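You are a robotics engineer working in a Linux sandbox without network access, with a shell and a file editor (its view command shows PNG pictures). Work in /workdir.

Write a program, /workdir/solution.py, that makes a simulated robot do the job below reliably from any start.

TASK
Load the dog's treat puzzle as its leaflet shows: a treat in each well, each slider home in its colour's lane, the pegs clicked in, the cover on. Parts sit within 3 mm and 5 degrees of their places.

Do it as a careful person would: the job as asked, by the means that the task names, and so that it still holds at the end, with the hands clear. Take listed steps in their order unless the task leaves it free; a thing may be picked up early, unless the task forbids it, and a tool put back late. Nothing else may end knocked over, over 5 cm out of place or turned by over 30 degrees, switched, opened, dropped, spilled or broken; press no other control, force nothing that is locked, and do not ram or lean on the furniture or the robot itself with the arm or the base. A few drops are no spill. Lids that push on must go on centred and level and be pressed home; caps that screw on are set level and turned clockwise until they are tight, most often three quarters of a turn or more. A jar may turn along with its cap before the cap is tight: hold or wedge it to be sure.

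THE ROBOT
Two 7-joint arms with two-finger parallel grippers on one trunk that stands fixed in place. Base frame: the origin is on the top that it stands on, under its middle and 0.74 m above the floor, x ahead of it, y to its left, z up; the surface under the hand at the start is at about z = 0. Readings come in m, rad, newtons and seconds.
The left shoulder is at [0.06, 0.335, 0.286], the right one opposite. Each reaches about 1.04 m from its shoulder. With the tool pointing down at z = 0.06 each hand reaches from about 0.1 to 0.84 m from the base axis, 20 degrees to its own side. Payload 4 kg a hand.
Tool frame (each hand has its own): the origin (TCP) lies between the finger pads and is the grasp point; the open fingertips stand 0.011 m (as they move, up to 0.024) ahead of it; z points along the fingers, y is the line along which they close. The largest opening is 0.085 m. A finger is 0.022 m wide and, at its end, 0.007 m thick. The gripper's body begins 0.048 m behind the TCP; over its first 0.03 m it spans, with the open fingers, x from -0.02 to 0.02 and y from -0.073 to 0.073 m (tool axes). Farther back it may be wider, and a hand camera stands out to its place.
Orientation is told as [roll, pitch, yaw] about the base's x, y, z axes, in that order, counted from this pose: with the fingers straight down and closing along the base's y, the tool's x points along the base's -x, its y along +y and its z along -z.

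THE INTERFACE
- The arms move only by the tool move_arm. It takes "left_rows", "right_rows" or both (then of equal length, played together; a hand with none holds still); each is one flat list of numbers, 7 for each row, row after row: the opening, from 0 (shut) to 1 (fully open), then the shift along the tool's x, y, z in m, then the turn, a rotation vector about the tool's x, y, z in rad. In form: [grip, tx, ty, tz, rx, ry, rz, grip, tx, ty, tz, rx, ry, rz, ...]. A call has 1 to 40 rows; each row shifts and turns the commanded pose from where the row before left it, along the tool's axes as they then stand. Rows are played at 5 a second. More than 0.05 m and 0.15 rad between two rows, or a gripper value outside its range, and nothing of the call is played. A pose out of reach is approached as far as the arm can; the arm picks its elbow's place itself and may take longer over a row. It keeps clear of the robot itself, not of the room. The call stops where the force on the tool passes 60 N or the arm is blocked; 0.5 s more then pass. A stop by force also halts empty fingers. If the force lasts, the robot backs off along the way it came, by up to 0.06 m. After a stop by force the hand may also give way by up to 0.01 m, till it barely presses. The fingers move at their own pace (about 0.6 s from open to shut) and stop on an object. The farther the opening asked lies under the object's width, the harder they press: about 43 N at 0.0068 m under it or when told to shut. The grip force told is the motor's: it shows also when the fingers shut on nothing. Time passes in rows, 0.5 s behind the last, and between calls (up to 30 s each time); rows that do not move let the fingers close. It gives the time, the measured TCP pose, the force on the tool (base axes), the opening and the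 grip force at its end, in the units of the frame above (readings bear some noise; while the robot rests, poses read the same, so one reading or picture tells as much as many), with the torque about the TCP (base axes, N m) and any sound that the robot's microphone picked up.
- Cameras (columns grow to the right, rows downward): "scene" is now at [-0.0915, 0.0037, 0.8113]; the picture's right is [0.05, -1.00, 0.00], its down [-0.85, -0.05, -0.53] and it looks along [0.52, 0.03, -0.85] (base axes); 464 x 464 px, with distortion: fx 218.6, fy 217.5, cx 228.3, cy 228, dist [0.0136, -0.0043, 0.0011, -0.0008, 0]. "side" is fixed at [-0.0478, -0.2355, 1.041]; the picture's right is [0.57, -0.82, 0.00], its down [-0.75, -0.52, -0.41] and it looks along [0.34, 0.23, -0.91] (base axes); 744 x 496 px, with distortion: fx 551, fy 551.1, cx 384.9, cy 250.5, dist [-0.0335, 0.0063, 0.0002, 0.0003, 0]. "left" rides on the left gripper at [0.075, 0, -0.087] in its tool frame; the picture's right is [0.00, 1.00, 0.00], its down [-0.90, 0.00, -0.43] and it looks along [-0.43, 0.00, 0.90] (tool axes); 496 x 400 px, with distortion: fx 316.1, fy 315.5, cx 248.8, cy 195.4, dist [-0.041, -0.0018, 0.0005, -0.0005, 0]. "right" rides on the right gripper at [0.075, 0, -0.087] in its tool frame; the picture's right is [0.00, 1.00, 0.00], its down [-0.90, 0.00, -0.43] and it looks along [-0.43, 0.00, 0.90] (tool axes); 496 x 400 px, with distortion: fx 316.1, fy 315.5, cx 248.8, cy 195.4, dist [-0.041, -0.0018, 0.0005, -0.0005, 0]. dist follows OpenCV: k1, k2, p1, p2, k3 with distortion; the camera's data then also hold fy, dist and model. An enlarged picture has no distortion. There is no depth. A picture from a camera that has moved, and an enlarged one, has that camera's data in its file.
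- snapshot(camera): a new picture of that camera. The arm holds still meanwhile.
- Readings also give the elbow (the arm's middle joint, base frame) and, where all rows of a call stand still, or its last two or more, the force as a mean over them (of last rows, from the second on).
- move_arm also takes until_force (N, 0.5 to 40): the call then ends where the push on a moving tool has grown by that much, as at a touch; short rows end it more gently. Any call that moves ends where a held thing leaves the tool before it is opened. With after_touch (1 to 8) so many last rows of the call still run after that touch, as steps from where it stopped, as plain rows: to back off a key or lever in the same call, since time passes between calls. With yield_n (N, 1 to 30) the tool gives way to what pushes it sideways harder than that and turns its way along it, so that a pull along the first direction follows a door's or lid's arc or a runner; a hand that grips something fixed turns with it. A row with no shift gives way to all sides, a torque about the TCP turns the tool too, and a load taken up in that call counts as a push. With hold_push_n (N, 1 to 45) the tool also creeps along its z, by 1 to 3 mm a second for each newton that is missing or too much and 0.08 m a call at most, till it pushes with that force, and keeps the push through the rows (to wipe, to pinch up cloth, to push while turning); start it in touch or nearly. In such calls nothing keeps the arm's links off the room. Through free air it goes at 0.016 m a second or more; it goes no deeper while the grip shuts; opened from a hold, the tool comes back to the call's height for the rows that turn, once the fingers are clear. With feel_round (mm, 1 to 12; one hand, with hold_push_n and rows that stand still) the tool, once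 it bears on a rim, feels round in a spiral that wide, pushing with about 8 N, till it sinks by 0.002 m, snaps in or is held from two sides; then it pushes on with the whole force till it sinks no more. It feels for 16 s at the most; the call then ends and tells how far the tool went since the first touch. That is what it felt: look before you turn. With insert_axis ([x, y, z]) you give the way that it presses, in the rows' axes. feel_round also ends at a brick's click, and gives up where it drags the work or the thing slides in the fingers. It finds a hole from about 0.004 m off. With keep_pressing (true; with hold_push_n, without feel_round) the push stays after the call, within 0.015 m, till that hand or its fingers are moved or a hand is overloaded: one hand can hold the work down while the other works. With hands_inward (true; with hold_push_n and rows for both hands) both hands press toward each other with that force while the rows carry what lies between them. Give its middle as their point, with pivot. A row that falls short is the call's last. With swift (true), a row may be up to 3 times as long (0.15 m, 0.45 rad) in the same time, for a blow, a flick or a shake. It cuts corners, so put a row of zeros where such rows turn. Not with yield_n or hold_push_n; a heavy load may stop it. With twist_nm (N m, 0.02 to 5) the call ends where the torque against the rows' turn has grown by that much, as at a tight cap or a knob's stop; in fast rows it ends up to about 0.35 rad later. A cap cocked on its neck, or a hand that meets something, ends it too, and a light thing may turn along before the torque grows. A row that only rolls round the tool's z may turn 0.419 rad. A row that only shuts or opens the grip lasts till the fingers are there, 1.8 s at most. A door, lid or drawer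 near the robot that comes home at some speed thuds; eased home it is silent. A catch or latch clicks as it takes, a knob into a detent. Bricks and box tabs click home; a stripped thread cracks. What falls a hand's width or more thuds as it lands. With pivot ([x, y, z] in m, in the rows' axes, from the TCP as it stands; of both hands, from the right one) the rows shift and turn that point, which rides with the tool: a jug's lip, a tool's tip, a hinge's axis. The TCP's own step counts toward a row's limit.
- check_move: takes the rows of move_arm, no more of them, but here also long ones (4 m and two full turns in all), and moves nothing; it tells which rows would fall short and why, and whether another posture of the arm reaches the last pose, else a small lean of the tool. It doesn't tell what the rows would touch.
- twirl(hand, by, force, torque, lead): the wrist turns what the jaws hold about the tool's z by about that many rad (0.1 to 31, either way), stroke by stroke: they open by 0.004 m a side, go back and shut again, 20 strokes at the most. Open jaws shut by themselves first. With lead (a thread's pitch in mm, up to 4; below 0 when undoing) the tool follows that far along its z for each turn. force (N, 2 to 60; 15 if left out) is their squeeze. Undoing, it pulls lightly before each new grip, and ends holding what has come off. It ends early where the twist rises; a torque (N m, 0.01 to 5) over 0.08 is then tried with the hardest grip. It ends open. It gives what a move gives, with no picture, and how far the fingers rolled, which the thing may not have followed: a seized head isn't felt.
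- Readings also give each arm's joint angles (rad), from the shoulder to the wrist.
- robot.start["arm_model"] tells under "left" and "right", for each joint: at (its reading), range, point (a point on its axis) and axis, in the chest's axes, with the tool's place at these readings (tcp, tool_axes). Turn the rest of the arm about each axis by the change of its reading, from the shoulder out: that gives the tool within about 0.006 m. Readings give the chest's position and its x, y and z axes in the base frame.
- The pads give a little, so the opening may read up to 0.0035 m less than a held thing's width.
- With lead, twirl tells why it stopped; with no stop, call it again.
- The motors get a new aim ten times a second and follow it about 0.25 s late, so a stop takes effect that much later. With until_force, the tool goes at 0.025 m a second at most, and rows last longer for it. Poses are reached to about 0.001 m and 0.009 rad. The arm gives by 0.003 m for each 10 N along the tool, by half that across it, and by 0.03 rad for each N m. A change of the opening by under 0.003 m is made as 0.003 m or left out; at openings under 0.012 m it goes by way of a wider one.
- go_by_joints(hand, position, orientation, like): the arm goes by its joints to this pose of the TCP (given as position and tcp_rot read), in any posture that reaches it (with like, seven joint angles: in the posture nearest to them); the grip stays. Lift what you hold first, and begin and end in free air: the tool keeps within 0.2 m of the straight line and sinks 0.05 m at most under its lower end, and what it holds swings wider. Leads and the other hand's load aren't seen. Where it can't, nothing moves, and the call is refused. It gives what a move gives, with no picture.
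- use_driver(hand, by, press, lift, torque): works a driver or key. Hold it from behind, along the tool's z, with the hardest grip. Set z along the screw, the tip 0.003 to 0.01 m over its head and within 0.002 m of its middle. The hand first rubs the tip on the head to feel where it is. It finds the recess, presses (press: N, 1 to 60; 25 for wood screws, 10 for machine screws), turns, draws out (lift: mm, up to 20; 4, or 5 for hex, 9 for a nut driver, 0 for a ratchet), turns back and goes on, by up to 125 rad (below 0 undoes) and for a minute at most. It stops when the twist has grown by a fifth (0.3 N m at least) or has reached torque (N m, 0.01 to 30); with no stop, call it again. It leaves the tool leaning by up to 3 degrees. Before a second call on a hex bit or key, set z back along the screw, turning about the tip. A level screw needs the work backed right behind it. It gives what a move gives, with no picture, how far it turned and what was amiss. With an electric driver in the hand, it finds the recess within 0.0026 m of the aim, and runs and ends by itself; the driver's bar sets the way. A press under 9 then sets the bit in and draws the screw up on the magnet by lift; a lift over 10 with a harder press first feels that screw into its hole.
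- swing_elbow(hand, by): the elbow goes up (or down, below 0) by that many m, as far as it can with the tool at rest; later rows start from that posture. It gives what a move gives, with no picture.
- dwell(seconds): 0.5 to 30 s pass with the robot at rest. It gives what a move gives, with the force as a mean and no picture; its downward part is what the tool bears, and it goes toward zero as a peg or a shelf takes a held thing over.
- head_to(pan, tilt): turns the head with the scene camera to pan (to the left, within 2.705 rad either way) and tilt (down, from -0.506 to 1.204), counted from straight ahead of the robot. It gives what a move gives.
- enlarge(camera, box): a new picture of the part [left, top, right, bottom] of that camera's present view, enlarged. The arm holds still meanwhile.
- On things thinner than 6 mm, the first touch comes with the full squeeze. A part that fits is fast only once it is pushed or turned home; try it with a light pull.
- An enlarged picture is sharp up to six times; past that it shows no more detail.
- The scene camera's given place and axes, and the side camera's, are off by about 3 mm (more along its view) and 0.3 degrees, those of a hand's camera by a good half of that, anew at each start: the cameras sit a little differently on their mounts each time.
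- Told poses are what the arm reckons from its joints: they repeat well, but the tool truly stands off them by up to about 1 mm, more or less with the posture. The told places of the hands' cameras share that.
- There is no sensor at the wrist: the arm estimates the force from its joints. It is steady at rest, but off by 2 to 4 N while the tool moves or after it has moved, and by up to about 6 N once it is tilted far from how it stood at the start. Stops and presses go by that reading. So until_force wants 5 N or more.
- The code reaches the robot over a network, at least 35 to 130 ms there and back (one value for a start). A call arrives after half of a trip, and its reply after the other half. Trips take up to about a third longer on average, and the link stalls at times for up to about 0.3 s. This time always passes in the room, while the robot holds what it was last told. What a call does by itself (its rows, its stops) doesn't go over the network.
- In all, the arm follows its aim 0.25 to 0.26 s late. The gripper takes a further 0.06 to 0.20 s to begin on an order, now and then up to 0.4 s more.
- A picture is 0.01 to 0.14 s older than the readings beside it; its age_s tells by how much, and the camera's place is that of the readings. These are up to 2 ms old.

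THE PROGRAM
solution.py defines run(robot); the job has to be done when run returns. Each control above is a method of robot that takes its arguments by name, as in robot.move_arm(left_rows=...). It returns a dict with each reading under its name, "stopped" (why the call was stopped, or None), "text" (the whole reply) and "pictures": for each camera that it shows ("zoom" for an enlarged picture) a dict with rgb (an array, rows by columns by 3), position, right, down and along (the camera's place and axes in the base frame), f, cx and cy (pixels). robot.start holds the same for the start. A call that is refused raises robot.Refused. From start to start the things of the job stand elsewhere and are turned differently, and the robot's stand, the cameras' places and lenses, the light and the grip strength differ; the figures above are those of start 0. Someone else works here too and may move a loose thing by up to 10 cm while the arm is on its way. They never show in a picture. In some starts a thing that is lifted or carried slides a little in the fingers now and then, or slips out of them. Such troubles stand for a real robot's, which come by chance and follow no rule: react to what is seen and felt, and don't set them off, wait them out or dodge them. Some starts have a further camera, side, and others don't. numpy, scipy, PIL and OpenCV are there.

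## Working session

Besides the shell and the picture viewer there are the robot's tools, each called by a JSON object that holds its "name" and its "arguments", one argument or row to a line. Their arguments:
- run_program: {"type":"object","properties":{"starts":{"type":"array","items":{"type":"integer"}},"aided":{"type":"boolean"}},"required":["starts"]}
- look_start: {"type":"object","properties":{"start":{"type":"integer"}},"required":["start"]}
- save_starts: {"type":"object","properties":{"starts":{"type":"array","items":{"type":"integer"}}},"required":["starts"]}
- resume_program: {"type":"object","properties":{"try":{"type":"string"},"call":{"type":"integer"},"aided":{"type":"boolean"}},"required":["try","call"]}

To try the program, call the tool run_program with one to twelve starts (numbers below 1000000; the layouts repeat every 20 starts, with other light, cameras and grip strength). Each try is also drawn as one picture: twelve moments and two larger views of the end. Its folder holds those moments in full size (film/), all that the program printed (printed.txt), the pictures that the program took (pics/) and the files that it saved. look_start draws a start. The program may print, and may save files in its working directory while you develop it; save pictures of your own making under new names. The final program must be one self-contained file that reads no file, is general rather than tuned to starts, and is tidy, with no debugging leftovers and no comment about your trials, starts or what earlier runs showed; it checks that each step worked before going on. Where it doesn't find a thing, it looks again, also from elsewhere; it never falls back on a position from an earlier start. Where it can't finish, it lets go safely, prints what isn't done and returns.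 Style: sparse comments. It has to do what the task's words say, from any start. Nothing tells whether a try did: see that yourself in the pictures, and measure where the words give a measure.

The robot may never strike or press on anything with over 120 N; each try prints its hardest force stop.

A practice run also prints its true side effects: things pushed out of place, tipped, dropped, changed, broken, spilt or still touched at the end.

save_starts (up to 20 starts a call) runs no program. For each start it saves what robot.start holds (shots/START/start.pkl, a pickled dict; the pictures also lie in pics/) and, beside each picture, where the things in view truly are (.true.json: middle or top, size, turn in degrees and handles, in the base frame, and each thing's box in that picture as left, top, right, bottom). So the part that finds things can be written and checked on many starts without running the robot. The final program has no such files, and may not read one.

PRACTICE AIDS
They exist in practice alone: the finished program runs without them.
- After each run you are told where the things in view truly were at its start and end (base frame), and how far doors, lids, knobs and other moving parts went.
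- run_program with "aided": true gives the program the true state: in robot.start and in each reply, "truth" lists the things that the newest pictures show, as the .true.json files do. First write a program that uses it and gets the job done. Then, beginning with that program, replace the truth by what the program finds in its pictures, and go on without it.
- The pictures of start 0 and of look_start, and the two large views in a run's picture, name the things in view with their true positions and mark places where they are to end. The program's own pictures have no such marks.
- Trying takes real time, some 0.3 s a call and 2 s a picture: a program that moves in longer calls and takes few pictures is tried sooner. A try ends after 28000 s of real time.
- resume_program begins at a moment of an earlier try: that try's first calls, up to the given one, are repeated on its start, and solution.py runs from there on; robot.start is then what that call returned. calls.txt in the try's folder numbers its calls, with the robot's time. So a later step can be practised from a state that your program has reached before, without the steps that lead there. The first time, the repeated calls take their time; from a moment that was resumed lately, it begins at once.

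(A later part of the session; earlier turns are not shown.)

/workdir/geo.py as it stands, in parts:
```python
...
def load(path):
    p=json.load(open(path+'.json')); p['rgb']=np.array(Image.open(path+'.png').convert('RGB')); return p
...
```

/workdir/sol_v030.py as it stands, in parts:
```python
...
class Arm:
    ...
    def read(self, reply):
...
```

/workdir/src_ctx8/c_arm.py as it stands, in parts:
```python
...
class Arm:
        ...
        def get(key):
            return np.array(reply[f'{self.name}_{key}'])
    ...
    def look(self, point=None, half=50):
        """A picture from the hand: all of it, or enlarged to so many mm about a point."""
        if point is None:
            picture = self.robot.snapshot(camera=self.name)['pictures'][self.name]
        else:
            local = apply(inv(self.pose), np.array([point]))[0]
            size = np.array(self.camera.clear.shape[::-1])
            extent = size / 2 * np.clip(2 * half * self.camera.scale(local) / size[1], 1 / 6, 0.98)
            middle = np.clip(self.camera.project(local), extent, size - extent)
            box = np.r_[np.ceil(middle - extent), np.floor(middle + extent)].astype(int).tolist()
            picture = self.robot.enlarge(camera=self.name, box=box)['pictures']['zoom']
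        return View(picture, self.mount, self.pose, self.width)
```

View /workdir/runs/030_start116/film.png

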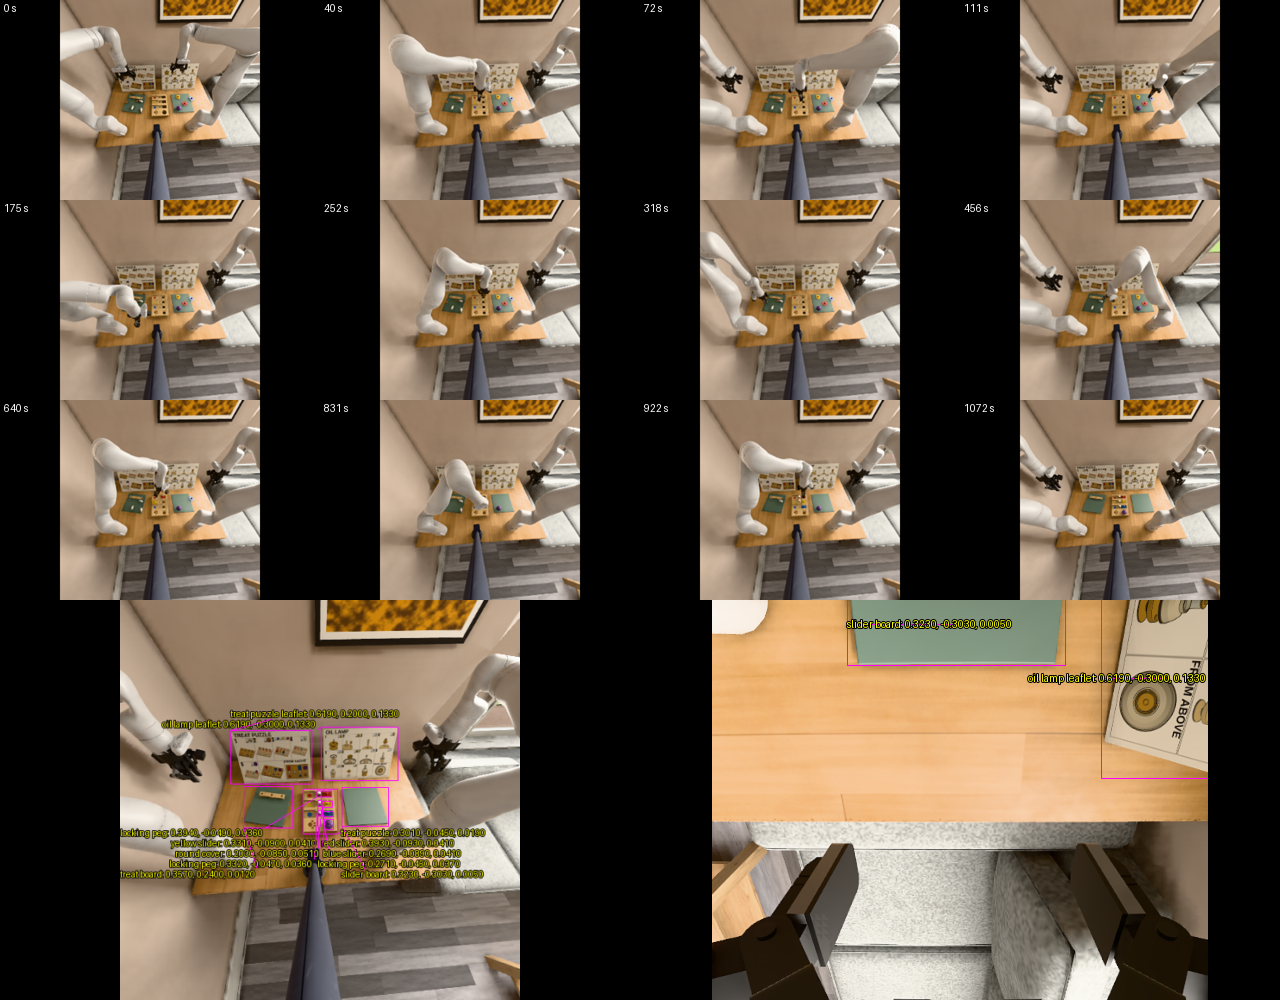

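```bash
cd /workdir
cat > chk.py <<'EOF'
import numpy as np, sys
# start: puzzle(x,y,deg), treats, sliders r/y/b (x,y,deg), cover, pegs  (mm)
D={
116:((301,-45,178),[(331,-90),(394,-91),(204,-87),(269,-88)],[(393,-93,178),(331,-90,178),(269,-89,179)],(203,-85),[(394,-49),(271,-45),(332,-47)]),
117:((280,0,-31),[(277,53),(330,21),(385,-13),(224,84)],[(224,85,-31),(276,53,149),(330,22,-31)],(385,-13),[(254,16),(201,48),(307,-16)]),
118:((271,-1,-99),[(308,-38),(298,-103),(318,23),(327,85)],[(329,84,-99),(319,23,81),(310,-39,-99)],(298,-102),[(266,-31),(286,91),(276,30)]),
119:((314,55,-90),[(358,25),(357,149),(357,86),(358,-40)],[(358,149,90),(358,86,-90),(359,25,-90)],(358,-40),[(315,87),(315,25),(314,148)]),
120:((256,-8,-174),[(292,-48),(165,-61),(229,-54),(353,-40)],[(353,-42,6),(291,-48,-174),(229,-55,6)],(165,-62),[(286,-5),(348,2),(225,-12)]),
121:((301,-47,33),[(200,-62),(359,42),(305,5),(252,-28)],[(199,-61,33),(252,-27,33),(303,7,33)],(358,41),[(275,-64),(223,-97),(327,-30)]),
122:((316,-150,-90),[(360,-119),(359,-246),(360,-57),(359,-181)],[(361,-57,90),(361,-119,-90),(360,-181,-90)],(359,-246),[(317,-181),(317,-57),(317,-119)]),
123:((318,46,174),[(345,-1),(282,7),(217,12),(405,-7)],[(405,-8,173),(343,-2,174),(282,5,174)],(218,13),[(348,42),(410,35),(287,49)]),
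124:((272,72,19),[(228,104),(171,82),(350,144),(287,123)],[(170,84,-161),(228,104,19),(287,124,19)],(350,143),[(242,62),(184,42),(301,82)]),
129:((315,51,-171),[(414,23),(227,-8),(290,2),(353,13)],[(413,22,9),(352,12,9),(291,2,9)],(227,-8),[(407,65),(345,55),(284,45)]),
}
exec(open('chk_more.py').read()) if __import__('os').path.exists('chk_more.py') else None
L=(-93,-31,31)
for s,(P,T,S,C,G) in D.items():
    if len(sys.argv)>1 and s<int(sys.argv[1]): continue
    best=None
    for da in np.arange(-.5,.51,.05):
      for dx in (-.5,-.25,0,.25,.5):
        for dy in (-.5,-.25,0,.25,.5):
            a=np.radians(P[2]+da); R=np.array([[np.cos(a),-np.sin(a)],[np.sin(a),np.cos(a)]])
            f=lambda p,R=R,dx=dx,dy=dy:(np.array(p)[...,:2]-[P[0]+dx,P[1]+dy])@R
            g=f(G); g=g[np.argsort(g[:,0])]
            e=np.sum((g-[(x,.5) for x in L])**2)+.3*np.sum((f(C)-[96,43.5])**2)
            if best is None or e<best[0]: best=(e,f)
    f=best[1]; t=f(T); t=t[np.argsort(t[:,0])]; g=f(G); g=g[np.argsort(g[:,0])]
    n=lambda v:np.round(np.linalg.norm(v,axis=-1),1)
    print(s,'treats',n(t-[(x,43.5) for x in (*L,96)]),'sliders',n(f(S)-[(x,43.5) for x in L]),[(q[2]-P[2]+90)%180-90 for q in S],'pegs',n(g-[(x,.5) for x in L]),'cover',n(f(C)-[96,43.5]))
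EOF
python3 chk.py; sed -n 1,80p dev_hooks.py; cat dev_t1.py; sed -n 1,60p dev.py
```

```text
116 treats [1.7 0.4 0.5 1.7] sliders [1.  0.4 1.4] [0, 0, 1] pegs [0.2 0.3 0.8] cover 0.8
117 treats [1.2 0.8 0.8 0.1] sliders [0.9 0.3 1.5] [0, 0, 0] pegs [0.1 0.  0.1] cover 0.1
118 treats [1.6 0.4 0.4 0.7] sliders [0.6 0.6 1.8] [0, 0, 0] pegs [0.2 0.  0.2] cover 0.3
119 treats [0.3 0.9 0.2 0.4] sliders [0.9 0.9 1.1] [0, 0, 0] pegs [0.5 0.7 0.5] cover 0.4
120 treats [0.7 0.8 1.  1.1] sliders [1.3 0.4 0.7] [0, 0, 0] pegs [0.1 0.4 0.2] cover 0.1
121 treats [1.  0.6 1.7 0.9] sliders [0.5 0.7 1.1] [0, 0, 0] pegs [0.3 0.4 0. ] cover 0.5
122 treats [0.2 0.2 0.7 0.4] sliders [0.9 1.2 0.4] [0, 0, 0] pegs [0.1 0.1 0.4] cover 0.4
123 treats [0.7 1.3 0.8 1.6] sliders [0.5 1.5 1.2] [-1, 0, 0] pegs [0.2 0.5 0.1] cover 0.7
124 treats [1.4 1.4 0.6 1.1] sliders [1.  1.4 1.4] [0, 0, 0] pegs [0.4 0.5 0.2] cover 1.0
129 treats [0.7 0.8 1.3 0.1] sliders [0.7 0.6 0.6] [0, 0, 0] pegs [0.4 0.4 0.2] cover 0.1


import pickle, time, traceback, re
LAST=[None]; LOG=[]; BENCH=[]; CALLS=[0,0.]; TRUTH=[None]
np.set_printoptions(suppress=True,linewidth=200,precision=2)
_View_init=View.__init__
def _init(self,picture,mount=np.eye(4),tool=None,width=0.):
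    _View_init(self,picture,mount,tool,width); p=dict(picture); p['rgb']=np.asarray(p['rgb'],np.uint8); self.raw=(p,mount,tool,width)
View.__init__=_init
def heard(reply): return ' '.join(re.findall(r'[^.\n]*(?:click|thud|sound|heard|crack|snap)[^.\n]*',reply['text']))
def state():
    sc=BENCH[0].scene; h=BENCH[0].hold
    return dict(puzzle=sc.puzzle,boards=sc.boards,stands=sc.stands,leaflets=sc.leaflets,wall=sc.wall,filled=[PLACES.index(p) for p in sc.filled],
        loose=[(p.kind.name,p.pose,p.place and PLACES.index(p.place)) for p in sc.loose],
        arms=[dict(mount=a.mount,calibrated=a.calibrated,opening=a.opening,joints=a.joints,pose=a.pose,width=a.width) for a in BENCH[0].arms],hold=h and (h.arm.name,h.kind.name,h.pose,h.width))
def note(tag,*a,views=(),kind=None,pose=None):
    line=tag+' '+' '.join(f'{x:.2f}' if isinstance(x,float) else str(x) for x in a)
    open('notes.txt','a').write(f'{CALLS[0]} {CALLS[1]:.0f} {line}\n')
    if tag!='reach':
        LOG.append(dict(tag=tag,line=line,call=CALLS[0],raw=[v.raw for v in views],clear=[np.packbits(v.clear) for v in views],vp=[(v.pose,v.puzzle) for v in views],kind=kind and kind.name,pose=pose,state=state(),truth=TRUTH[0] if views else None))
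class Spy:
    def __init__(self,robot): self.robot=robot; self.start=robot.start; self.Refused=robot.Refused
    def __getattr__(self,name):
        def call(**k):
            r=getattr(self.robot,name)(**k)
            if name=='go_by_joints':
                a=getattr(BENCH[0],k['hand']); open('swings.txt','a').write(f"{CALLS[0]+1} {r['clock']-CALLS[1]:.2f} {np.abs(np.degrees(k['like'])-a.joints).max():.1f} {np.abs(np.degrees(k['like'])-np.degrees(r[a.name+'_joint angles'])).max():.1f} {a.joints} {np.degrees(k['like'])}\n")
            LAST[0]=r; CALLS[0]+=1; CALLS[1]=r.get('clock',CALLS[1]); TRUTH[0]=r.get('truth',TRUTH[0])
            if heard(r) or r.get('stopped'): open('notes.txt','a').write(f'{CALLS[0]} {CALLS[1]:.0f} EVENT {name} {r.get("stopped")} {heard(r)}\n')
            return r
        return call
_Job_init=Job.__init__
def _jinit(self,robot): _Job_init(self,robot); BENCH.append(self)
Job.__init__=_jinit
_run=run
def run(robot):
    try: _run(Spy(robot))
    except Exception: note('CRASH',traceback.format_exc()); print(traceback.format_exc())
    pickle.dump(LOG,open('log.pkl','wb'))
SETBACKS_IN_A_ROW=8
import glob,pickle,types,os,time
from PIL import Image
exec(''.join(open(f).read() for f in sorted(glob.glob('/workdir/src/*.py'))))
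np.set_printoptions(suppress=True,linewidth=200,precision=2)
def note(*a,**k): pass
def logs(pat='runs/007_start*'):
    for f in sorted(glob.glob(pat+'/log.pkl')):
        yield f.split('start')[1].split('/')[0],pickle.load(open(f,'rb'))
def V(l,mount=np.eye(4)): return View(l['pic'],mount,l['T'],l['w'])
def sheet(ims,cols,name='m1',scale=1):
    ims=[np.dstack([i]*3) if i.ndim==2 else i for i in ims]
    h=max(i.shape[0] for i in ims); w=max(i.shape[1] for i in ims); rows=-(-len(ims)//cols)
    o=np.zeros((rows*h,cols*w,3),np.uint8)
    for k,i in enumerate(ims): o[k//cols*h:k//cols*h+i.shape[0],k%cols*w:k%cols*w+i.shape[1]]=np.clip(i,0,255)
    if scale!=1: o=cv2.resize(o,None,fx=scale,fy=scale,interpolation=cv2.INTER_AREA if scale<1 else cv2.INTER_CUBIC)
    Image.fromarray(o).save(f'pics/{name}.png')
KINDS={k.name:k for k in (TREAT,PEG,COVER,*SLIDERS)}
def runlog(pat):
    return pickle.load(open(sorted(glob.glob(f'runs/{pat}*/log.pkl'))[-1],'rb'))
def views(l):
    out=[]
    for k,(r,c) in enumerate(zip(l['raw'],l['clear'])):
        v=View(*r)
        if 'vp' in l: v.pose,v.puzzle=l['vp'][k]
        pass; v.clear=np.unpackbits(c)[:v.clear.size].reshape(v.clear.shape).copy(); out.append(v)
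    return out
def drawn(v,kind=None,pose=None,dim=True):
    im=np.clip(v.rgb,0,255).astype(np.uint8).copy()
    if dim: im[v.clear==0]=im[v.clear==0]//2+30
    if pose is not None:
        pts=apply(pose,outline(v,kind,pose)[0] if kind else EDGE_POINTS)
        for u in v.project(pts): cv2.circle(im,tuple(np.round(u).astype(int)),1,(0,255,255),-1)
    return im
def show(pat,tags,cols=4,scale=0.7,sl=slice(None)):
    L=[l for l in runlog(pat) if any(l['line'].startswith(t) for t in tags)][sl]
    for l in L: print(l['line'])
    sheet([drawn(v,KINDS.get(l['kind']),l['pose']) for l in L for v in views(l)],cols,scale=scale)
def bench(l):
    """A Job with the state of a log entry, without a robot."""
    st=l['state']; start=pickle.load(open('shots/0/start.pkl','rb'))
    J=Job(types.SimpleNamespace(start=start,Refused=KeyError)); S=J.scene
    for k in ('puzzle','boards','stands','leaflets','wall'): setattr(S,k,st[k])
    S.draw_fixtures(); S.filled=[PLACES[k] for k in st['filled']]
    for n,p,pl in st['loose']:
        S.loose.append(Part(KINDS[n],p)); S.loose[-1].place=None if pl is None else PLACES[pl]
    for a,d in zip(J.arms,st['arms']): a.__dict__.update(d)
    if st['hold']:
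        a=getattr(J,st['hold'][0]); J.hold=Hold(a,Part(KINDS[st['hold'][1]],a.pose@st['hold'][2]),st['hold'][2])
    return J
```

```bash
cd /workdir && for s in 116 121 119; do echo == $s; awk '{print $4}' runs/030_start$s/calls.txt | sed 's/move_arm/m/;s/go_by_joints/J/;s/snapshot/S/;s/enlarge/E/' | tr -d '\n' | tail -c 330; echo; done
python3 - <<'EOF'
import glob,pickle,re
import numpy as np
for f in sorted(glob.glob('runs/02[08]*/log.pkl')):
    L=pickle.load(open(f,'rb'))
    zs=None
    for l in L[::-1]:
        if l['truth']:
            t=[x for x in l['truth'] if 'peg' in str(x.get('name',x))] if isinstance(l['truth'],list) else l['truth']
            if len(t)>=3 if isinstance(t,list) else True:
                print(f, [ (x.get('middle')) for x in t] if isinstance(t,list) else str(t)[:300]); break
    n=open(f.replace('log.pkl','notes.txt')).read()
    print('   snaps',len(re.findall('EVENT.*snap',n)))
EOF
```

```text
== 116
JEmmmmmEJESmESmmmmmJESJESmJSmmmmJJESJESmJEmmmmmEJJESmESmmmmJJESJESmJSmmmmmJJESJESmJEmmmmmEJJESmESmmmmmJJESJESmJSmmmmmJJESJESJESJESmJEmmmmmEJmmmmmJJEJEJEmJJEmmmmmEJJJESmESmmmmmmJESJESmJSmmmmmmmmmJJESJESmJEmmmmmEJJESmESmmmmmJJESJESmJSmmmmmmmmmJJESJESmJEmmmmmEJJJESmESmmmmmmmJJESJESmJSmmmmmmJEmmmmmEJESmESmmmmmJJESJESmJSmmmmmmJESJESJ
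== 121
SmESmmESmmmESmmmESmmmmmESmmmESmmmmmmmJESJESmJSmmmmJJESJESmJEmmmmmEJESmESmmmmmmmJJESJESmJSmmmmmJJESJESmJJESJESmJJJEmmmmmEJJJJESmESmmmmmmJJESJESmJSmmmmmmJJESJESmJEmmmmmEJmmmmmJEJEJEmJJEmmmmmEJJJJJESmESmmmmJJESJESmJSmmmmmmJJESJESmJEmmmmmmEJmmmmmJEJEJEmJJEmmmmmEJJESmESmmmmmmmJESJESmJSmmmmmmJJEmmmmmEJESmESmmmmmJJESJESmJSmmmmmmJESJESJ
== 119
EJEJEmJJJEmmmmmEJJESmESmmESmmmmmESmmmmmESmmmESmmmmESmmmmmESmmmmmESmmmmESmmmmmESmmmmmESmmmmmESmmmESmmmmmJJJESJESmJJSJSJJSJSJSJJEJEJEJJEJEJEJJEJEJEJEJEJEJEJEJEJJESJESJESmJEmmmmmmEJJJJESmESmmmmmESmmmmmJESJESmJSmmmmmJJESJESmJJEmmmmmEJmmmmmJEJEJEmJJJEmmmmmmmEJJESmESmmESmmmmmmJESJESmJSmmmmmmmmmJEmmmmmEJESmESmmmmmJESJESmJSmmmmmmJESJESJ
runs/020_start81/log.pkl [None, None, None]
   snaps 3
runs/020_start82/log.pkl [None, None, None]
   snaps 3
runs/020_start83/log.pkl [None, None, None]
   snaps 3
runs/020_start85/log.pkl [None, None, None]
   snaps 2
runs/020_start90/log.pkl [None, None, None]
   snaps 3
runs/020_start91/log.pkl [None, None, None]
   snaps 3
runs/020_start92/log.pkl [None, None, None]
   snaps 3
runs/020_start94/log.pkl [None, None, None]
   snaps 3
runs/028_start110/log.pkl [None, None, None]
   snaps 3
runs/028_start111/log.pkl [None, None, None]
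   snaps 3
runs/028_start112/log.pkl [None, None, None]
   snaps 3
runs/028_start113/log.pkl [None, None, None]
   snaps 3
runs/028_start114/log.pkl [None, None, None]
   snaps 3
runs/028_start115/log.pkl [None, None, None]
   snaps 3
```

```bash
cd /workdir && python3 - <<'EOF'
import glob,pickle,re
import numpy as np
first=True
for f in sorted(glob.glob('runs/02[08]*/log.pkl')):
    L=pickle.load(open(f,'rb'))
    for l in L[::-1]:
        if l['truth']:
            t=[x for x in l['truth'] if 'peg' in str(x)]
            if len(t)>=3:
                if first: print(t[0]); first=False
                print(f, [[v for k,v in x.items() if 'mid' in k or 'pos' in k or 'cent' in k or k=='at'] for x in t]); break
EOF
```

```text
{'name': 'locking peg', 'centre': [0.275, -0.064, 0.036], 'size': [0.022, 0.022, 0.048], 'yaw': 34.0, 'tilt': 0, 'foot_top_z': [0.012, 0.06]}
runs/020_start81/log.pkl [[[0.275, -0.064, 0.036]], [[0.223, -0.098, 0.036]], [[0.327, -0.031, 0.036]]]
runs/020_start82/log.pkl [[[0.317, -0.181, 0.036]], [[0.317, -0.057, 0.036]], [[0.317, -0.119, 0.036]]]
runs/020_start83/log.pkl [[[0.287, 0.049, 0.036]], [[0.41, 0.035, 0.036]], [[0.348, 0.042, 0.036]]]
runs/020_start85/log.pkl [[[0.218, -0.025, 0.036]], [[0.454, 0.317, 0.021]], [[0.278, -0.01, 0.036]]]
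runs/020_start90/log.pkl [[[0.166, -0.185, 0.036]], [[0.276, -0.127, 0.036]], [[0.221, -0.156, 0.036]]]
runs/020_start91/log.pkl [[[0.148, 0.054, 0.036]], [[0.21, 0.06, 0.036]], [[0.272, 0.066, 0.036]]]
runs/020_start92/log.pkl [[[0.287, 0.077, 0.036]], [[0.294, 0.139, 0.036]], [[0.28, 0.016, 0.036]]]
runs/020_start94/log.pkl [[[0.305, -0.236, 0.036]], [[0.301, -0.112, 0.036]], [[0.303, -0.174, 0.036]]]
runs/028_start110/log.pkl [[[0.166, -0.184, 0.036]], [[0.276, -0.126, 0.036]], [[0.221, -0.155, 0.036]]]
runs/028_start111/log.pkl [[[0.149, 0.055, 0.036]], [[0.211, 0.061, 0.036]], [[0.272, 0.068, 0.036]]]
runs/028_start112/log.pkl [[[0.28, 0.016, 0.036]], [[0.287, 0.077, 0.036]], [[0.294, 0.139, 0.036]]]
runs/028_start113/log.pkl [[[0.342, -0.055, 0.036]], [[0.28, -0.057, 0.036]], [[0.218, -0.058, 0.036]]]
runs/028_start114/log.pkl [[[0.305, -0.236, 0.036]], [[0.302, -0.112, 0.036]], [[0.303, -0.174, 0.036]]]
runs/028_start115/log.pkl [[[0.287, 0.008, 0.036]], [[0.344, -0.017, 0.036]], [[0.231, 0.034, 0.036]]]
```

{"name": "run_program", "arguments": {
  "starts": [125,126,127,128,130,131,132,133,134,135]
}}

```text
start 125: the program ran to its end; ended at 1358 s after 818 calls; force stops 0; side effects: none; picture: runs/031_start125/film.png
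truly, at the start (base frame, m): treat puzzle middle [0.309, -0.004, 0.019], turned 15.0 degrees; round dog treat middle [0.456, 0.382, 0.018], turned -145.0 degrees; round dog treat middle [0.32, 0.255, 0.018], turned 112.0 degrees; round dog treat middle [0.456, 0.267, 0.018], turned -17.0 degrees; round dog treat middle [0.341, 0.359, 0.018], turned 66.0 degrees; red slider middle [0.311, -0.231, 0.025], turned 158.0 degrees; yellow slider middle [0.208, -0.344, 0.022], turned -32.0 degrees; blue slider middle [0.364, -0.398, 0.022], turned 104.0 degrees; round cover middle [0.208, -0.268, 0.03], turned -74.0 degrees; locking peg middle [0.288, 0.389, 0.021], turned 178.0 degrees; locking peg middle [0.454, 0.317, 0.021], turned -16.0 degrees; locking peg middle [0.281, 0.311, 0.021], turned 179.0 degrees; treat puzzle leaflet middle [0.595, 0.216, 0.133], turned -89.0 degrees; oil lamp leaflet middle [0.619, -0.25, 0.133], turned -90.0 degrees; treat board middle [0.357, 0.275, 0.012], turned -91.0 degrees; slider board middle [0.345, -0.275, 0.005], turned -90.0 degrees
truly, at the end (base frame, m): treat puzzle middle [0.309, -0.003, 0.019], turned 15.0 degrees; round dog treat middle [0.266, 0.03, 0.015], turned 137.0 degrees; round dog treat middle [0.207, 0.014, 0.015], turned 119.0 degrees; round dog treat middle [0.391, 0.064, 0.015], turned 16.0 degrees; round dog treat middle [0.327, 0.047, 0.015], turned 100.0 degrees; red slider middle [0.208, 0.015, 0.041], turned -165.0 degrees; yellow slider middle [0.268, 0.031, 0.041], turned -165.0 degrees; blue slider middle [0.327, 0.048, 0.041], turned -165.0 degrees; round cover middle [0.389, 0.064, 0.051], turned -59.0 degrees; locking peg middle [0.219, -0.027, 0.036], turned 22.0 degrees; locking peg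 middle [0.339, 0.005, 0.036], turned -20.0 degrees; locking peg middle [0.279, -0.011, 0.036], turned 16.0 degrees; slider board middle [0.345, -0.275, 0.005], turned -90.0 degrees; treat board middle [0.356, 0.275, 0.012], turned -91.0 degrees; oil lamp leaflet middle [0.619, -0.25, 0.133], turned -90.0 degrees
The puzzle is loaded.

start 126: the program ran to its end; ended at 1200 s after 704 calls; force stops 0; side effects: none; picture: runs/031_start126/film.png
truly, at the start (base frame, m): treat puzzle middle [0.312, -0.032, 0.019], turned 177.0 degrees; round dog treat middle [0.435, 0.217, 0.018], turned -1.0 degrees; round dog treat middle [0.27, 0.278, 0.018], turned -153.0 degrees; round dog treat middle [0.32, 0.338, 0.012], turned -168.0 degrees; round dog treat middle [0.334, 0.217, 0.018], turned -37.0 degrees; red slider middle [0.229, -0.32, 0.025], turned -118.0 degrees; yellow slider middle [0.381, -0.311, 0.025], turned 41.0 degrees; blue slider middle [0.227, -0.232, 0.025], turned 1.0 degrees; round cover middle [0.311, -0.444, 0.031], turned -142.0 degrees; locking peg middle [0.419, 0.3, 0.021], turned 27.0 degrees; locking peg middle [0.349, 0.074, 0.011], turned -70.0 degrees; locking peg middle [0.499, 0.248, 0.011], turned 170.0 degrees; treat puzzle leaflet middle [0.609, 0.173, 0.133], turned -90.0 degrees; oil lamp leaflet middle [0.619, -0.3, 0.133], turned -90.0 degrees; treat board middle [0.334, 0.216, 0.012], turned -92.0 degrees; slider board middle [0.267, -0.311, 0.005], turned -99.0 degrees
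truly, at the end (base frame, m): treat puzzle middle [0.312, -0.032, 0.019], turned 177.0 degrees; round dog treat middle [0.402, -0.08, 0.015], turned -14.0 degrees; round dog treat middle [0.279, -0.074, 0.015], turned -179.0 degrees; round dog treat middle [0.213, -0.071, 0.015], turned 12.0 degrees; round dog treat middle [0.34, -0.077, 0.015], turned -75.0 degrees; red slider middle [0.403, -0.081, 0.041], turned -3.0 degrees; yellow slider middle [0.341, -0.078, 0.041], turned 177.0 degrees; blue slider middle [0.279, -0.075, 0.041], turned -3.0 degrees; round cover middle [0.213, -0.071, 0.051], turned 77.0 degrees; locking peg middle [0.405, -0.037, 0.036], turned 155.0 degrees; locking peg middle [0.281, -0.031, 0.036], turned -13.0 degrees; locking peg middle [0.343, -0.034, 0.036], turned -74.0 degrees; slider board middle [0.267, -0.311, 0.005], turned -99.0 degrees; treat board middle [0.334, 0.216, 0.012], turned -92.0 degrees; oil lamp leaflet middle [0.619, -0.3, 0.133], turned -90.0 degrees
The puzzle is loaded.

start 127: the program ran to its end; ended at 1185 s after 667 calls; force stops 0; side effects: none; picture: runs/031_start127/film.png
truly, at the start (base frame, m): treat puzzle middle [0.397, 0.037, 0.019], turned -89.0 degrees; round dog treat middle [0.237, 0.386, 0.018], turned -17.0 degrees; round dog treat middle [0.311, 0.32, 0.018], turned 172.0 degrees; round dog treat middle [0.336, 0.247, 0.018], turned -16.0 degrees; round dog treat middle [0.284, 0.411, 0.018], turned -47.0 degrees; red slider middle [0.327, -0.25, 0.025], turned -47.0 degrees; yellow slider middle [0.244, -0.351, 0.022], turned 60.0 degrees; blue slider middle [0.397, -0.333, 0.025], turned 152.0 degrees; round cover middle [0.402, -0.155, 0.035],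 turned 108.0 degrees; locking peg middle [0.339, 0.386, 0.021], turned 112.0 degrees; locking peg middle [0.443, 0.355, 0.021], turned 47.0 degrees; locking peg middle [0.364, 0.334, 0.021], turned -17.0 degrees; treat board middle [0.349, 0.315, 0.012], turned -86.0 degrees; treat puzzle leaflet middle [0.622, 0.286, 0.133], turned -90.0 degrees; slider board middle [0.345, -0.225, 0.005], turned -90.0 degrees; oil lamp leaflet middle [0.619, -0.2, 0.133], turned -90.0 degrees
truly, at the end (base frame, m): treat puzzle middle [0.398, 0.037, 0.019], turned -89.0 degrees; round dog treat middle [0.443, -0.058, 0.015], turned -9.0 degrees; round dog treat middle [0.438, 0.132, 0.015], turned 70.0 degrees; round dog treat middle [0.44, 0.069, 0.015], turned 18.0 degrees; round dog treat middle [0.442, 0.007, 0.015], turned -126.0 degrees; red slider middle [0.44, 0.131, 0.041], turned -89.0 degrees; yellow slider middle [0.441, 0.069, 0.041], turned 91.0 degrees; blue slider middle [0.443, 0.007, 0.041], turned -89.0 degrees; round cover middle [0.442, -0.058, 0.051], turned 130.0 degrees; locking peg middle [0.396, 0.13, 0.036], turned -99.0 degrees; locking peg middle [0.399, 0.006, 0.036], turned -107.0 degrees; locking peg middle [0.397, 0.068, 0.036], turned -114.0 degrees; treat board middle [0.349, 0.315, 0.012], turned -86.0 degrees; slider board middle [0.345, -0.225, 0.005], turned -90.0 degrees
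The puzzle is loaded.

start 128: the program ran to its end; ended at 1594 s after 797 calls; force stops 0; side effects: none; picture: runs/031_start128/film.png
truly, at the start (base frame, m): treat puzzle middle [0.32, -0.009, 0.019], turned -93.0 degrees; round dog treat middle [0.247, 0.281, 0.018], turned 74.0 degrees; round dog treat middle [0.311, 0.362, 0.018], turned -98.0 degrees; round dog treat middle [0.182, 0.205, 0.018], turned -109.0 degrees; round dog treat middle [0.255, 0.398, 0.008], turned 15.0 degrees; red slider middle [0.222, -0.403, 0.024], turned -118.0 degrees; yellow slider middle [0.398, -0.232, 0.025], turned -27.0 degrees; blue slider middle [0.184, -0.237, 0.023], turned 162.0 degrees; round cover middle [0.326, -0.375, 0.035], turned 146.0 degrees; locking peg middle [0.2, 0.378, 0.021], turned 133.0 degrees; locking peg middle [0.307, 0.148, 0.011], turned -83.0 degrees; locking peg middle [0.4, 0.183, 0.021], turned -177.0 degrees; treat puzzle leaflet middle [0.557, 0.231, 0.133], turned -91.0 degrees; oil lamp leaflet middle [0.569, -0.25, 0.133], turned -90.0 degrees; treat board middle [0.295, 0.275, 0.012], turned -90.0 degrees; slider board middle [0.31, -0.29, 0.005], turned -92.0 degrees
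truly, at the end (base frame, m): treat puzzle middle [0.321, -0.009, 0.019], turned -93.0 degrees; round dog treat middle [0.369, 0.082, 0.015], turned 79.0 degrees; round dog treat middle [0.362, -0.042, 0.015], turned 160.0 degrees; round dog treat middle [0.365, 0.02, 0.015], turned -21.0 degrees; round dog treat middle [0.359, -0.107, 0.015], turned -18.0 degrees; red slider middle [0.37, 0.081, 0.041], turned -93.0 degrees; yellow slider middle [0.367, 0.019, 0.041], turned -93.0 degrees; blue slider middle [0.363, -0.043, 0.041], turned -93.0 degrees; round cover middle [0.358, -0.107, 0.051], turned -178.0 degrees; locking peg middle [0.323, 0.022, 0.036], turned 107.0 degrees; locking peg middle [0.319, -0.04, 0.036], turned -18.0 degrees; locking peg middle [0.326, 0.084, 0.036], turned -86.0 degrees; slider board middle [0.31, -0.29, 0.005], turned -92.0 degrees; treat board middle [0.295, 0.275, 0.012], turned -90.0 degrees; oil lamp leaflet middle [0.569, -0.25, 0.133], turned -90.0 degrees; treat puzzle leaflet middle [0.557, 0.231, 0.133], turned -91.0 degrees
Setback: the treat is not where it was
Setback: the puzzle is not where it was
The puzzle is loaded.

start 130: the program ran to its end; ended at 1315 s after 725 calls; force stops 0; side effects: none; picture: runs/031_start130/film.png
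truly, at the start (base frame, m): treat puzzle middle [0.249, -0.142, 0.019], turned 28.0 degrees; round dog treat middle [0.407, 0.204, 0.018], turned -20.0 degrees; round dog treat middle [0.172, 0.189, 0.013], turned 26.0 degrees; round dog treat middle [0.215, 0.142, 0.018], turned -16.0 degrees; round dog treat middle [0.317, 0.062, 0.018], turned -28.0 degrees; red slider middle [0.219, -0.538, 0.025], turned -100.0 degrees; yellow slider middle [0.312, -0.344, 0.025], turned 88.0 degrees; blue slider middle [0.22, -0.398, 0.025], turned -24.0 degrees; round cover middle [0.33, -0.541, 0.035], turned 47.0 degrees; locking peg middle [0.275, 0.245, 0.021], turned 132.0 degrees; locking peg middle [0.321, 0.136, 0.021], turned 166.0 degrees; locking peg middle [0.441, 0.129, 0.011], turned -1.0 degrees; treat puzzle leaflet middle [0.55, 0.108, 0.133], turned -90.0 degrees; treat board middle [0.301, 0.149, 0.012], turned -90.0 degrees; oil lamp leaflet middle [0.569, -0.4, 0.133], turned -90.0 degrees; slider board middle [0.253, -0.456, 0.005], turned -82.0 degrees
truly, at the end (base frame, m): treat puzzle middle [0.249, -0.143, 0.019], turned 27.0 degrees; round dog treat middle [0.257, -0.09, 0.015], turned 5.0 degrees; round dog treat middle [0.315, -0.06, 0.015], turned -13.0 degrees; round dog treat middle [0.202, -0.118, 0.015], turned -168.0 degrees; round dog treat middle [0.147, -0.146, 0.015], turned -22.0 degrees; red slider middle [0.147, -0.145, 0.041], turned 27.0 degrees; yellow slider middle [0.202, -0.117, 0.041], turned -153.0 degrees; blue slider middle [0.257, -0.089, 0.041], turned 27.0 degrees; round cover middle [0.315, -0.062, 0.051], turned 131.0 degrees; locking peg middle [0.166, -0.184, 0.036], turned 11.0 degrees; locking peg middle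 [0.222, -0.156, 0.036], turned 44.0 degrees; locking peg middle [0.277, -0.128, 0.036], turned 169.0 degrees; slider board middle [0.253, -0.456, 0.005], turned -82.0 degrees; oil lamp leaflet middle [0.569, -0.4, 0.133], turned -90.0 degrees; treat board middle [0.304, 0.149, 0.012], turned -90.0 degrees; treat puzzle leaflet middle [0.55, 0.108, 0.133], turned -90.0 degrees
Setback: the right hand falls short
The puzzle is loaded.

start 131: the program ran to its end; ended at 1555 s after 806 calls; force stops 0; side effects: none; picture: runs/031_start131/film.png
truly, at the start (base frame, m): treat puzzle middle [0.241, 0.062, 0.019], turned 6.0 degrees; round dog treat middle [0.242, 0.457, 0.013], turned 177.0 degrees; round dog treat middle [0.304, 0.419, 0.018], turned 66.0 degrees; round dog treat middle [0.195, 0.272, 0.018], turned 89.0 degrees; red slider middle [0.418, -0.33, 0.023], turned 29.0 degrees; yellow slider middle [0.393, -0.193, 0.025], turned 114.0 degrees; blue slider middle [0.227, -0.208, 0.025], turned 55.0 degrees; round cover middle [0.258, -0.332, 0.035], turned 111.0 degrees; locking peg middle [0.211, 0.329, 0.021], turned 171.0 degrees; locking peg middle [0.336, 0.226, 0.021], turned -125.0 degrees; locking peg middle [0.377, 0.286, 0.021], turned -67.0 degrees; treat puzzle leaflet middle [0.545, 0.331, 0.133], turned -97.0 degrees; treat board middle [0.278, 0.33, 0.012], turned -94.0 degrees; oil lamp leaflet middle [0.569, -0.2, 0.133], turned -90.0 degrees; slider board middle [0.295, -0.231, 0.005], turned -95.0 degrees
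truly, at the end (base frame, m): treat puzzle middle [0.241, 0.066, 0.019], turned 5.0 degrees; round dog treat middle [0.268, 0.111, 0.015], turned -146.0 degrees; round dog treat middle [0.206, 0.104, 0.015], turned 109.0 degrees; round dog treat middle [0.143, 0.098, 0.015], turned 55.0 degrees; red slider middle [0.144, 0.1, 0.041], turned 6.0 degrees; yellow slider middle [0.206, 0.107, 0.041], turned -175.0 degrees; blue slider middle [0.268, 0.113, 0.041], turned 5.0 degrees; round cover middle [0.333, 0.118, 0.051], turned 105.0 degrees; locking peg middle [0.148, 0.058, 0.036], turned 15.0 degrees; locking peg middle [0.21, 0.064, 0.036], turned -109.0 degrees; locking peg middle [0.271, 0.069, 0.036], turned -139.0 degrees; treat puzzle leaflet middle [0.545, 0.331, 0.133], turned -97.0 degrees; treat board middle [0.278, 0.33, 0.012], turned -94.0 degrees; slider board middle [0.295, -0.231, 0.005], turned -95.0 degrees; oil lamp leaflet middle [0.569, -0.2, 0.133], turned -90.0 degrees
Setback: the treat is not gripped well
The puzzle is loaded.

start 132: the program ran to its end; ended at 1370 s after 702 calls; force stops 0; side effects: none; picture: runs/031_start132/film.png
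truly, at the start (base frame, m): treat puzzle middle [0.282, 0.047, 0.019], turned -97.0 degrees; round dog treat middle [0.283, 0.225, 0.018], turned -130.0 degrees; round dog treat middle [0.428, 0.276, 0.008], turned -122.0 degrees; round dog treat middle [0.197, 0.371, 0.018], turned 25.0 degrees; round dog treat middle [0.268, 0.444, 0.013], turned -109.0 degrees; red slider middle [0.16, -0.339, 0.021], turned 180.0 degrees; yellow slider middle [0.413, -0.164, 0.024], turned -100.0 degrees; blue slider middle [0.247, -0.177, 0.025], turned -51.0 degrees; round cover middle [0.327, -0.283, 0.035], turned 84.0 degrees; locking peg middle [0.455, 0.387, 0.011], turned 136.0 degrees; locking peg middle [0.212, 0.218, 0.021], turned 15.0 degrees; locking peg middle [0.265, 0.305, 0.021], turned 61.0 degrees; treat puzzle leaflet middle [0.568, 0.308, 0.133], turned -91.0 degrees; oil lamp leaflet middle [0.569, -0.2, 0.133], turned -90.0 degrees; treat board middle [0.295, 0.325, 0.012], turned -90.0 degrees; slider board middle [0.29, -0.229, 0.005], turned -87.0 degrees
truly, at the end (base frame, m): treat puzzle middle [0.283, 0.047, 0.019], turned -97.0 degrees; round dog treat middle [0.336, 0.134, 0.015], turned -123.0 degrees; round dog treat middle [0.316, -0.053, 0.015], turned -167.0 degrees; round dog treat middle [0.329, 0.073, 0.015], turned 98.0 degrees; round dog treat middle [0.322, 0.011, 0.015], turned 66.0 degrees; red slider middle [0.337, 0.134, 0.041], turned -97.0 degrees; yellow slider middle [0.33, 0.072, 0.041], turned -97.0 degrees; blue slider middle [0.323, 0.011, 0.041], turned -96.0 degrees; round cover middle [0.315, -0.055, 0.051], turned 72.0 degrees; locking peg middle [0.28, 0.016, 0.036], turned 10.0 degrees; locking peg middle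 [0.287, 0.077, 0.036], turned 123.0 degrees; locking peg middle [0.294, 0.139, 0.036], turned 20.0 degrees; treat board middle [0.293, 0.325, 0.012], turned -90.0 degrees; slider board middle [0.29, -0.229, 0.005], turned -87.0 degrees; treat puzzle leaflet middle [0.568, 0.308, 0.133], turned -91.0 degrees; oil lamp leaflet middle [0.569, -0.2, 0.133], turned -90.0 degrees
The puzzle is loaded.

start 133: the program ran to its end; ended at 1518 s after 820 calls; force stops 0; side effects: none; picture: runs/031_start133/film.png
truly, at the start (base frame, m): treat puzzle middle [0.311, -0.057, 0.019], turned 1.0 degrees; round dog treat middle [0.228, 0.195, 0.018], turned 108.0 degrees; round dog treat middle [0.394, 0.129, 0.018], turned -36.0 degrees; round dog treat middle [0.352, 0.291, 0.018], turned -145.0 degrees; round dog treat middle [0.46, 0.282, 0.013], turned -179.0 degrees; red slider middle [0.232, -0.367, 0.025], turned 145.0 degrees; yellow slider middle [0.321, -0.253, 0.025], turned -131.0 degrees; blue slider middle [0.436, -0.247, 0.023], turned -127.0 degrees; round cover middle [0.374, -0.391, 0.035], turned -179.0 degrees; locking peg middle [0.436, 0.196, 0.021], turned 177.0 degrees; locking peg middle [0.464, 0.122, 0.021], turned -157.0 degrees; locking peg middle [0.307, 0.136, 0.021], turned 158.0 degrees; oil lamp leaflet middle [0.619, -0.3, 0.133], turned -90.0 degrees; treat puzzle leaflet middle [0.616, 0.173, 0.133], turned -90.0 degrees; treat board middle [0.347, 0.199, 0.012], turned -78.0 degrees; slider board middle [0.31, -0.3, 0.005], turned -81.0 degrees
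truly, at the end (base frame, m): treat puzzle middle [0.311, -0.056, 0.019], turned 1.0 degrees; round dog treat middle [0.278, -0.014, 0.015], turned 139.0 degrees; round dog treat middle [0.217, -0.016, 0.015], turned -60.0 degrees; round dog treat middle [0.34, -0.013, 0.015], turned -134.0 degrees; round dog treat middle [0.405, -0.01, 0.015], turned -145.0 degrees; red slider middle [0.217, -0.014, 0.041], turned -178.0 degrees; yellow slider middle [0.278, -0.013, 0.041], turned -179.0 degrees; blue slider middle [0.34, -0.011, 0.041], turned -179.0 degrees; round cover middle [0.405, -0.009, 0.051], turned -79.0 degrees; locking peg middle [0.342, -0.055, 0.036], turned 155.0 degrees; locking peg middle [0.28, -0.057, 0.036], turned -108.0 degrees; locking peg middle [0.218, -0.058, 0.036], turned 60.0 degrees; slider board middle [0.31, -0.3, 0.005], turned -81.0 degrees; treat board middle [0.346, 0.199, 0.012], turned -78.0 degrees; oil lamp leaflet middle [0.619, -0.3, 0.133], turned -90.0 degrees
Setback: the treat is not where it was
The puzzle is loaded.

start 134: the program ran to its end; ended at 1264 s after 715 calls; force stops 0; side effects: none; picture: runs/031_start134/film.png
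truly, at the start (base frame, m): treat puzzle middle [0.304, -0.143, 0.019], turned 92.0 degrees; round dog treat middle [0.223, 0.178, 0.018], turned 4.0 degrees; round dog treat middle [0.223, 0.128, 0.018], turned 172.0 degrees; round dog treat middle [0.244, 0.241, 0.008], turned 103.0 degrees; round dog treat middle [0.343, 0.043, 0.018], turned -68.0 degrees; red slider middle [0.336, -0.413, 0.025], turned -75.0 degrees; yellow slider middle [0.476, -0.492, 0.022], turned -179.0 degrees; blue slider middle [0.228, -0.475, 0.025], turned 5.0 degrees; round cover middle [0.455, -0.401, 0.031], turned -36.0 degrees; locking peg middle [0.363, 0.136, 0.021], turned 63.0 degrees; locking peg middle [0.43, 0.108, 0.021], turned -110.0 degrees; locking peg middle [0.465, 0.239, 0.011], turned 28.0 degrees; treat puzzle leaflet middle [0.595, 0.075, 0.133], turned -90.0 degrees; treat board middle [0.337, 0.121, 0.012], turned -88.0 degrees; oil lamp leaflet middle [0.619, -0.4, 0.133], turned -90.0 degrees; slider board middle [0.334, -0.473, 0.005], turned -76.0 degrees
truly, at the end (base frame, m): treat puzzle middle [0.303, -0.143, 0.019], turned 92.0 degrees; round dog treat middle [0.261, -0.114, 0.015], turned -68.0 degrees; round dog treat middle [0.262, -0.175, 0.015], turned 140.0 degrees; round dog treat middle [0.257, -0.049, 0.015], turned 96.0 degrees; round dog treat middle [0.262, -0.238, 0.015], turned -115.0 degrees; red slider middle [0.262, -0.237, 0.041], turned -88.0 degrees; yellow slider middle [0.26, -0.175, 0.041], turned 92.0 degrees; blue slider middle [0.258, -0.114, 0.041], turned 92.0 degrees; round cover middle [0.257, -0.048, 0.051], turned 81.0 degrees; locking peg middle [0.306, -0.236, 0.036], turned -48.0 degrees; locking peg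 middle [0.302, -0.112, 0.036], turned 140.0 degrees; locking peg middle [0.304, -0.174, 0.036], turned -43.0 degrees; slider board middle [0.334, -0.473, 0.005], turned -76.0 degrees; oil lamp leaflet middle [0.619, -0.4, 0.133], turned -90.0 degrees; treat board middle [0.337, 0.121, 0.012], turned -88.0 degrees; treat puzzle leaflet middle [0.595, 0.075, 0.133], turned -90.0 degrees
Setback: stopped (right hand): the held thing left the tool; the commanded pose is now the measured one
The puzzle is loaded.

start 135: the program ran to its end; ended at 2062 s after 1069 calls; force stops 0; side effects: none; picture: runs/031_start135/film.png
truly, at the start (base frame, m): treat puzzle middle [0.315, -0.005, 0.019], turned -24.0 degrees; round dog treat middle [0.358, 0.295, 0.018], turned 120.0 degrees; round dog treat middle [0.449, 0.397, 0.013], turned 74.0 degrees; round dog treat middle [0.26, 0.186, 0.018], turned 122.0 degrees; round dog treat middle [0.353, 0.238, 0.018], turned 84.0 degrees; red slider middle [0.316, -0.3, 0.025], turned 23.0 degrees; yellow slider middle [0.215, -0.247, 0.022], turned -159.0 degrees; blue slider middle [0.463, -0.363, 0.023], turned 107.0 degrees; round cover middle [0.465, -0.243, 0.035], turned 56.0 degrees; locking peg middle [0.231, 0.376, 0.021], turned -93.0 degrees; locking peg middle [0.465, 0.252, 0.019], turned -21.0 degrees; locking peg middle [0.305, 0.379, 0.021], turned -17.0 degrees; treat puzzle leaflet middle [0.605, 0.231, 0.133], turned -92.0 degrees; oil lamp leaflet middle [0.619, -0.25, 0.133], turned -90.0 degrees; treat board middle [0.339, 0.277, 0.012], turned -89.0 degrees; slider board middle [0.343, -0.28, 0.005], turned -98.0 degrees
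truly, at the end (base frame, m): treat puzzle middle [0.315, -0.004, 0.019], turned -24.0 degrees; round dog treat middle [0.247, 0.073, 0.015], turned 95.0 degrees; round dog treat middle [0.42, -0.004, 0.015], turned -119.0 degrees; round dog treat middle [0.361, 0.023, 0.015], turned 150.0 degrees; round dog treat middle [0.304, 0.047, 0.015], turned 56.0 degrees; red slider middle [0.248, 0.074, 0.041], turned 156.0 degrees; yellow slider middle [0.305, 0.049, 0.041], turned 156.0 degrees; blue slider middle [0.362, 0.023, 0.041], turned 156.0 degrees; round cover middle [0.421, -0.004, 0.051], turned 113.0 degrees; locking peg middle [0.344, -0.017, 0.036], turned -94.0 degrees; locking peg middle [0.287, 0.009, 0.036], turned -106.0 degrees; locking peg middle [0.231, 0.034, 0.036], turned -86.0 degrees; slider board middle [0.343, -0.28, 0.005], turned -98.0 degrees; treat board middle [0.339, 0.277, 0.012], turned -89.0 degrees; oil lamp leaflet middle [0.619, -0.25, 0.133], turned -90.0 degrees
Setback: the treat is not where it was
Setback: the blue slider does not go in
Setback: the peg is not where it was
Setback: the peg slipped out
The puzzle is loaded.
```

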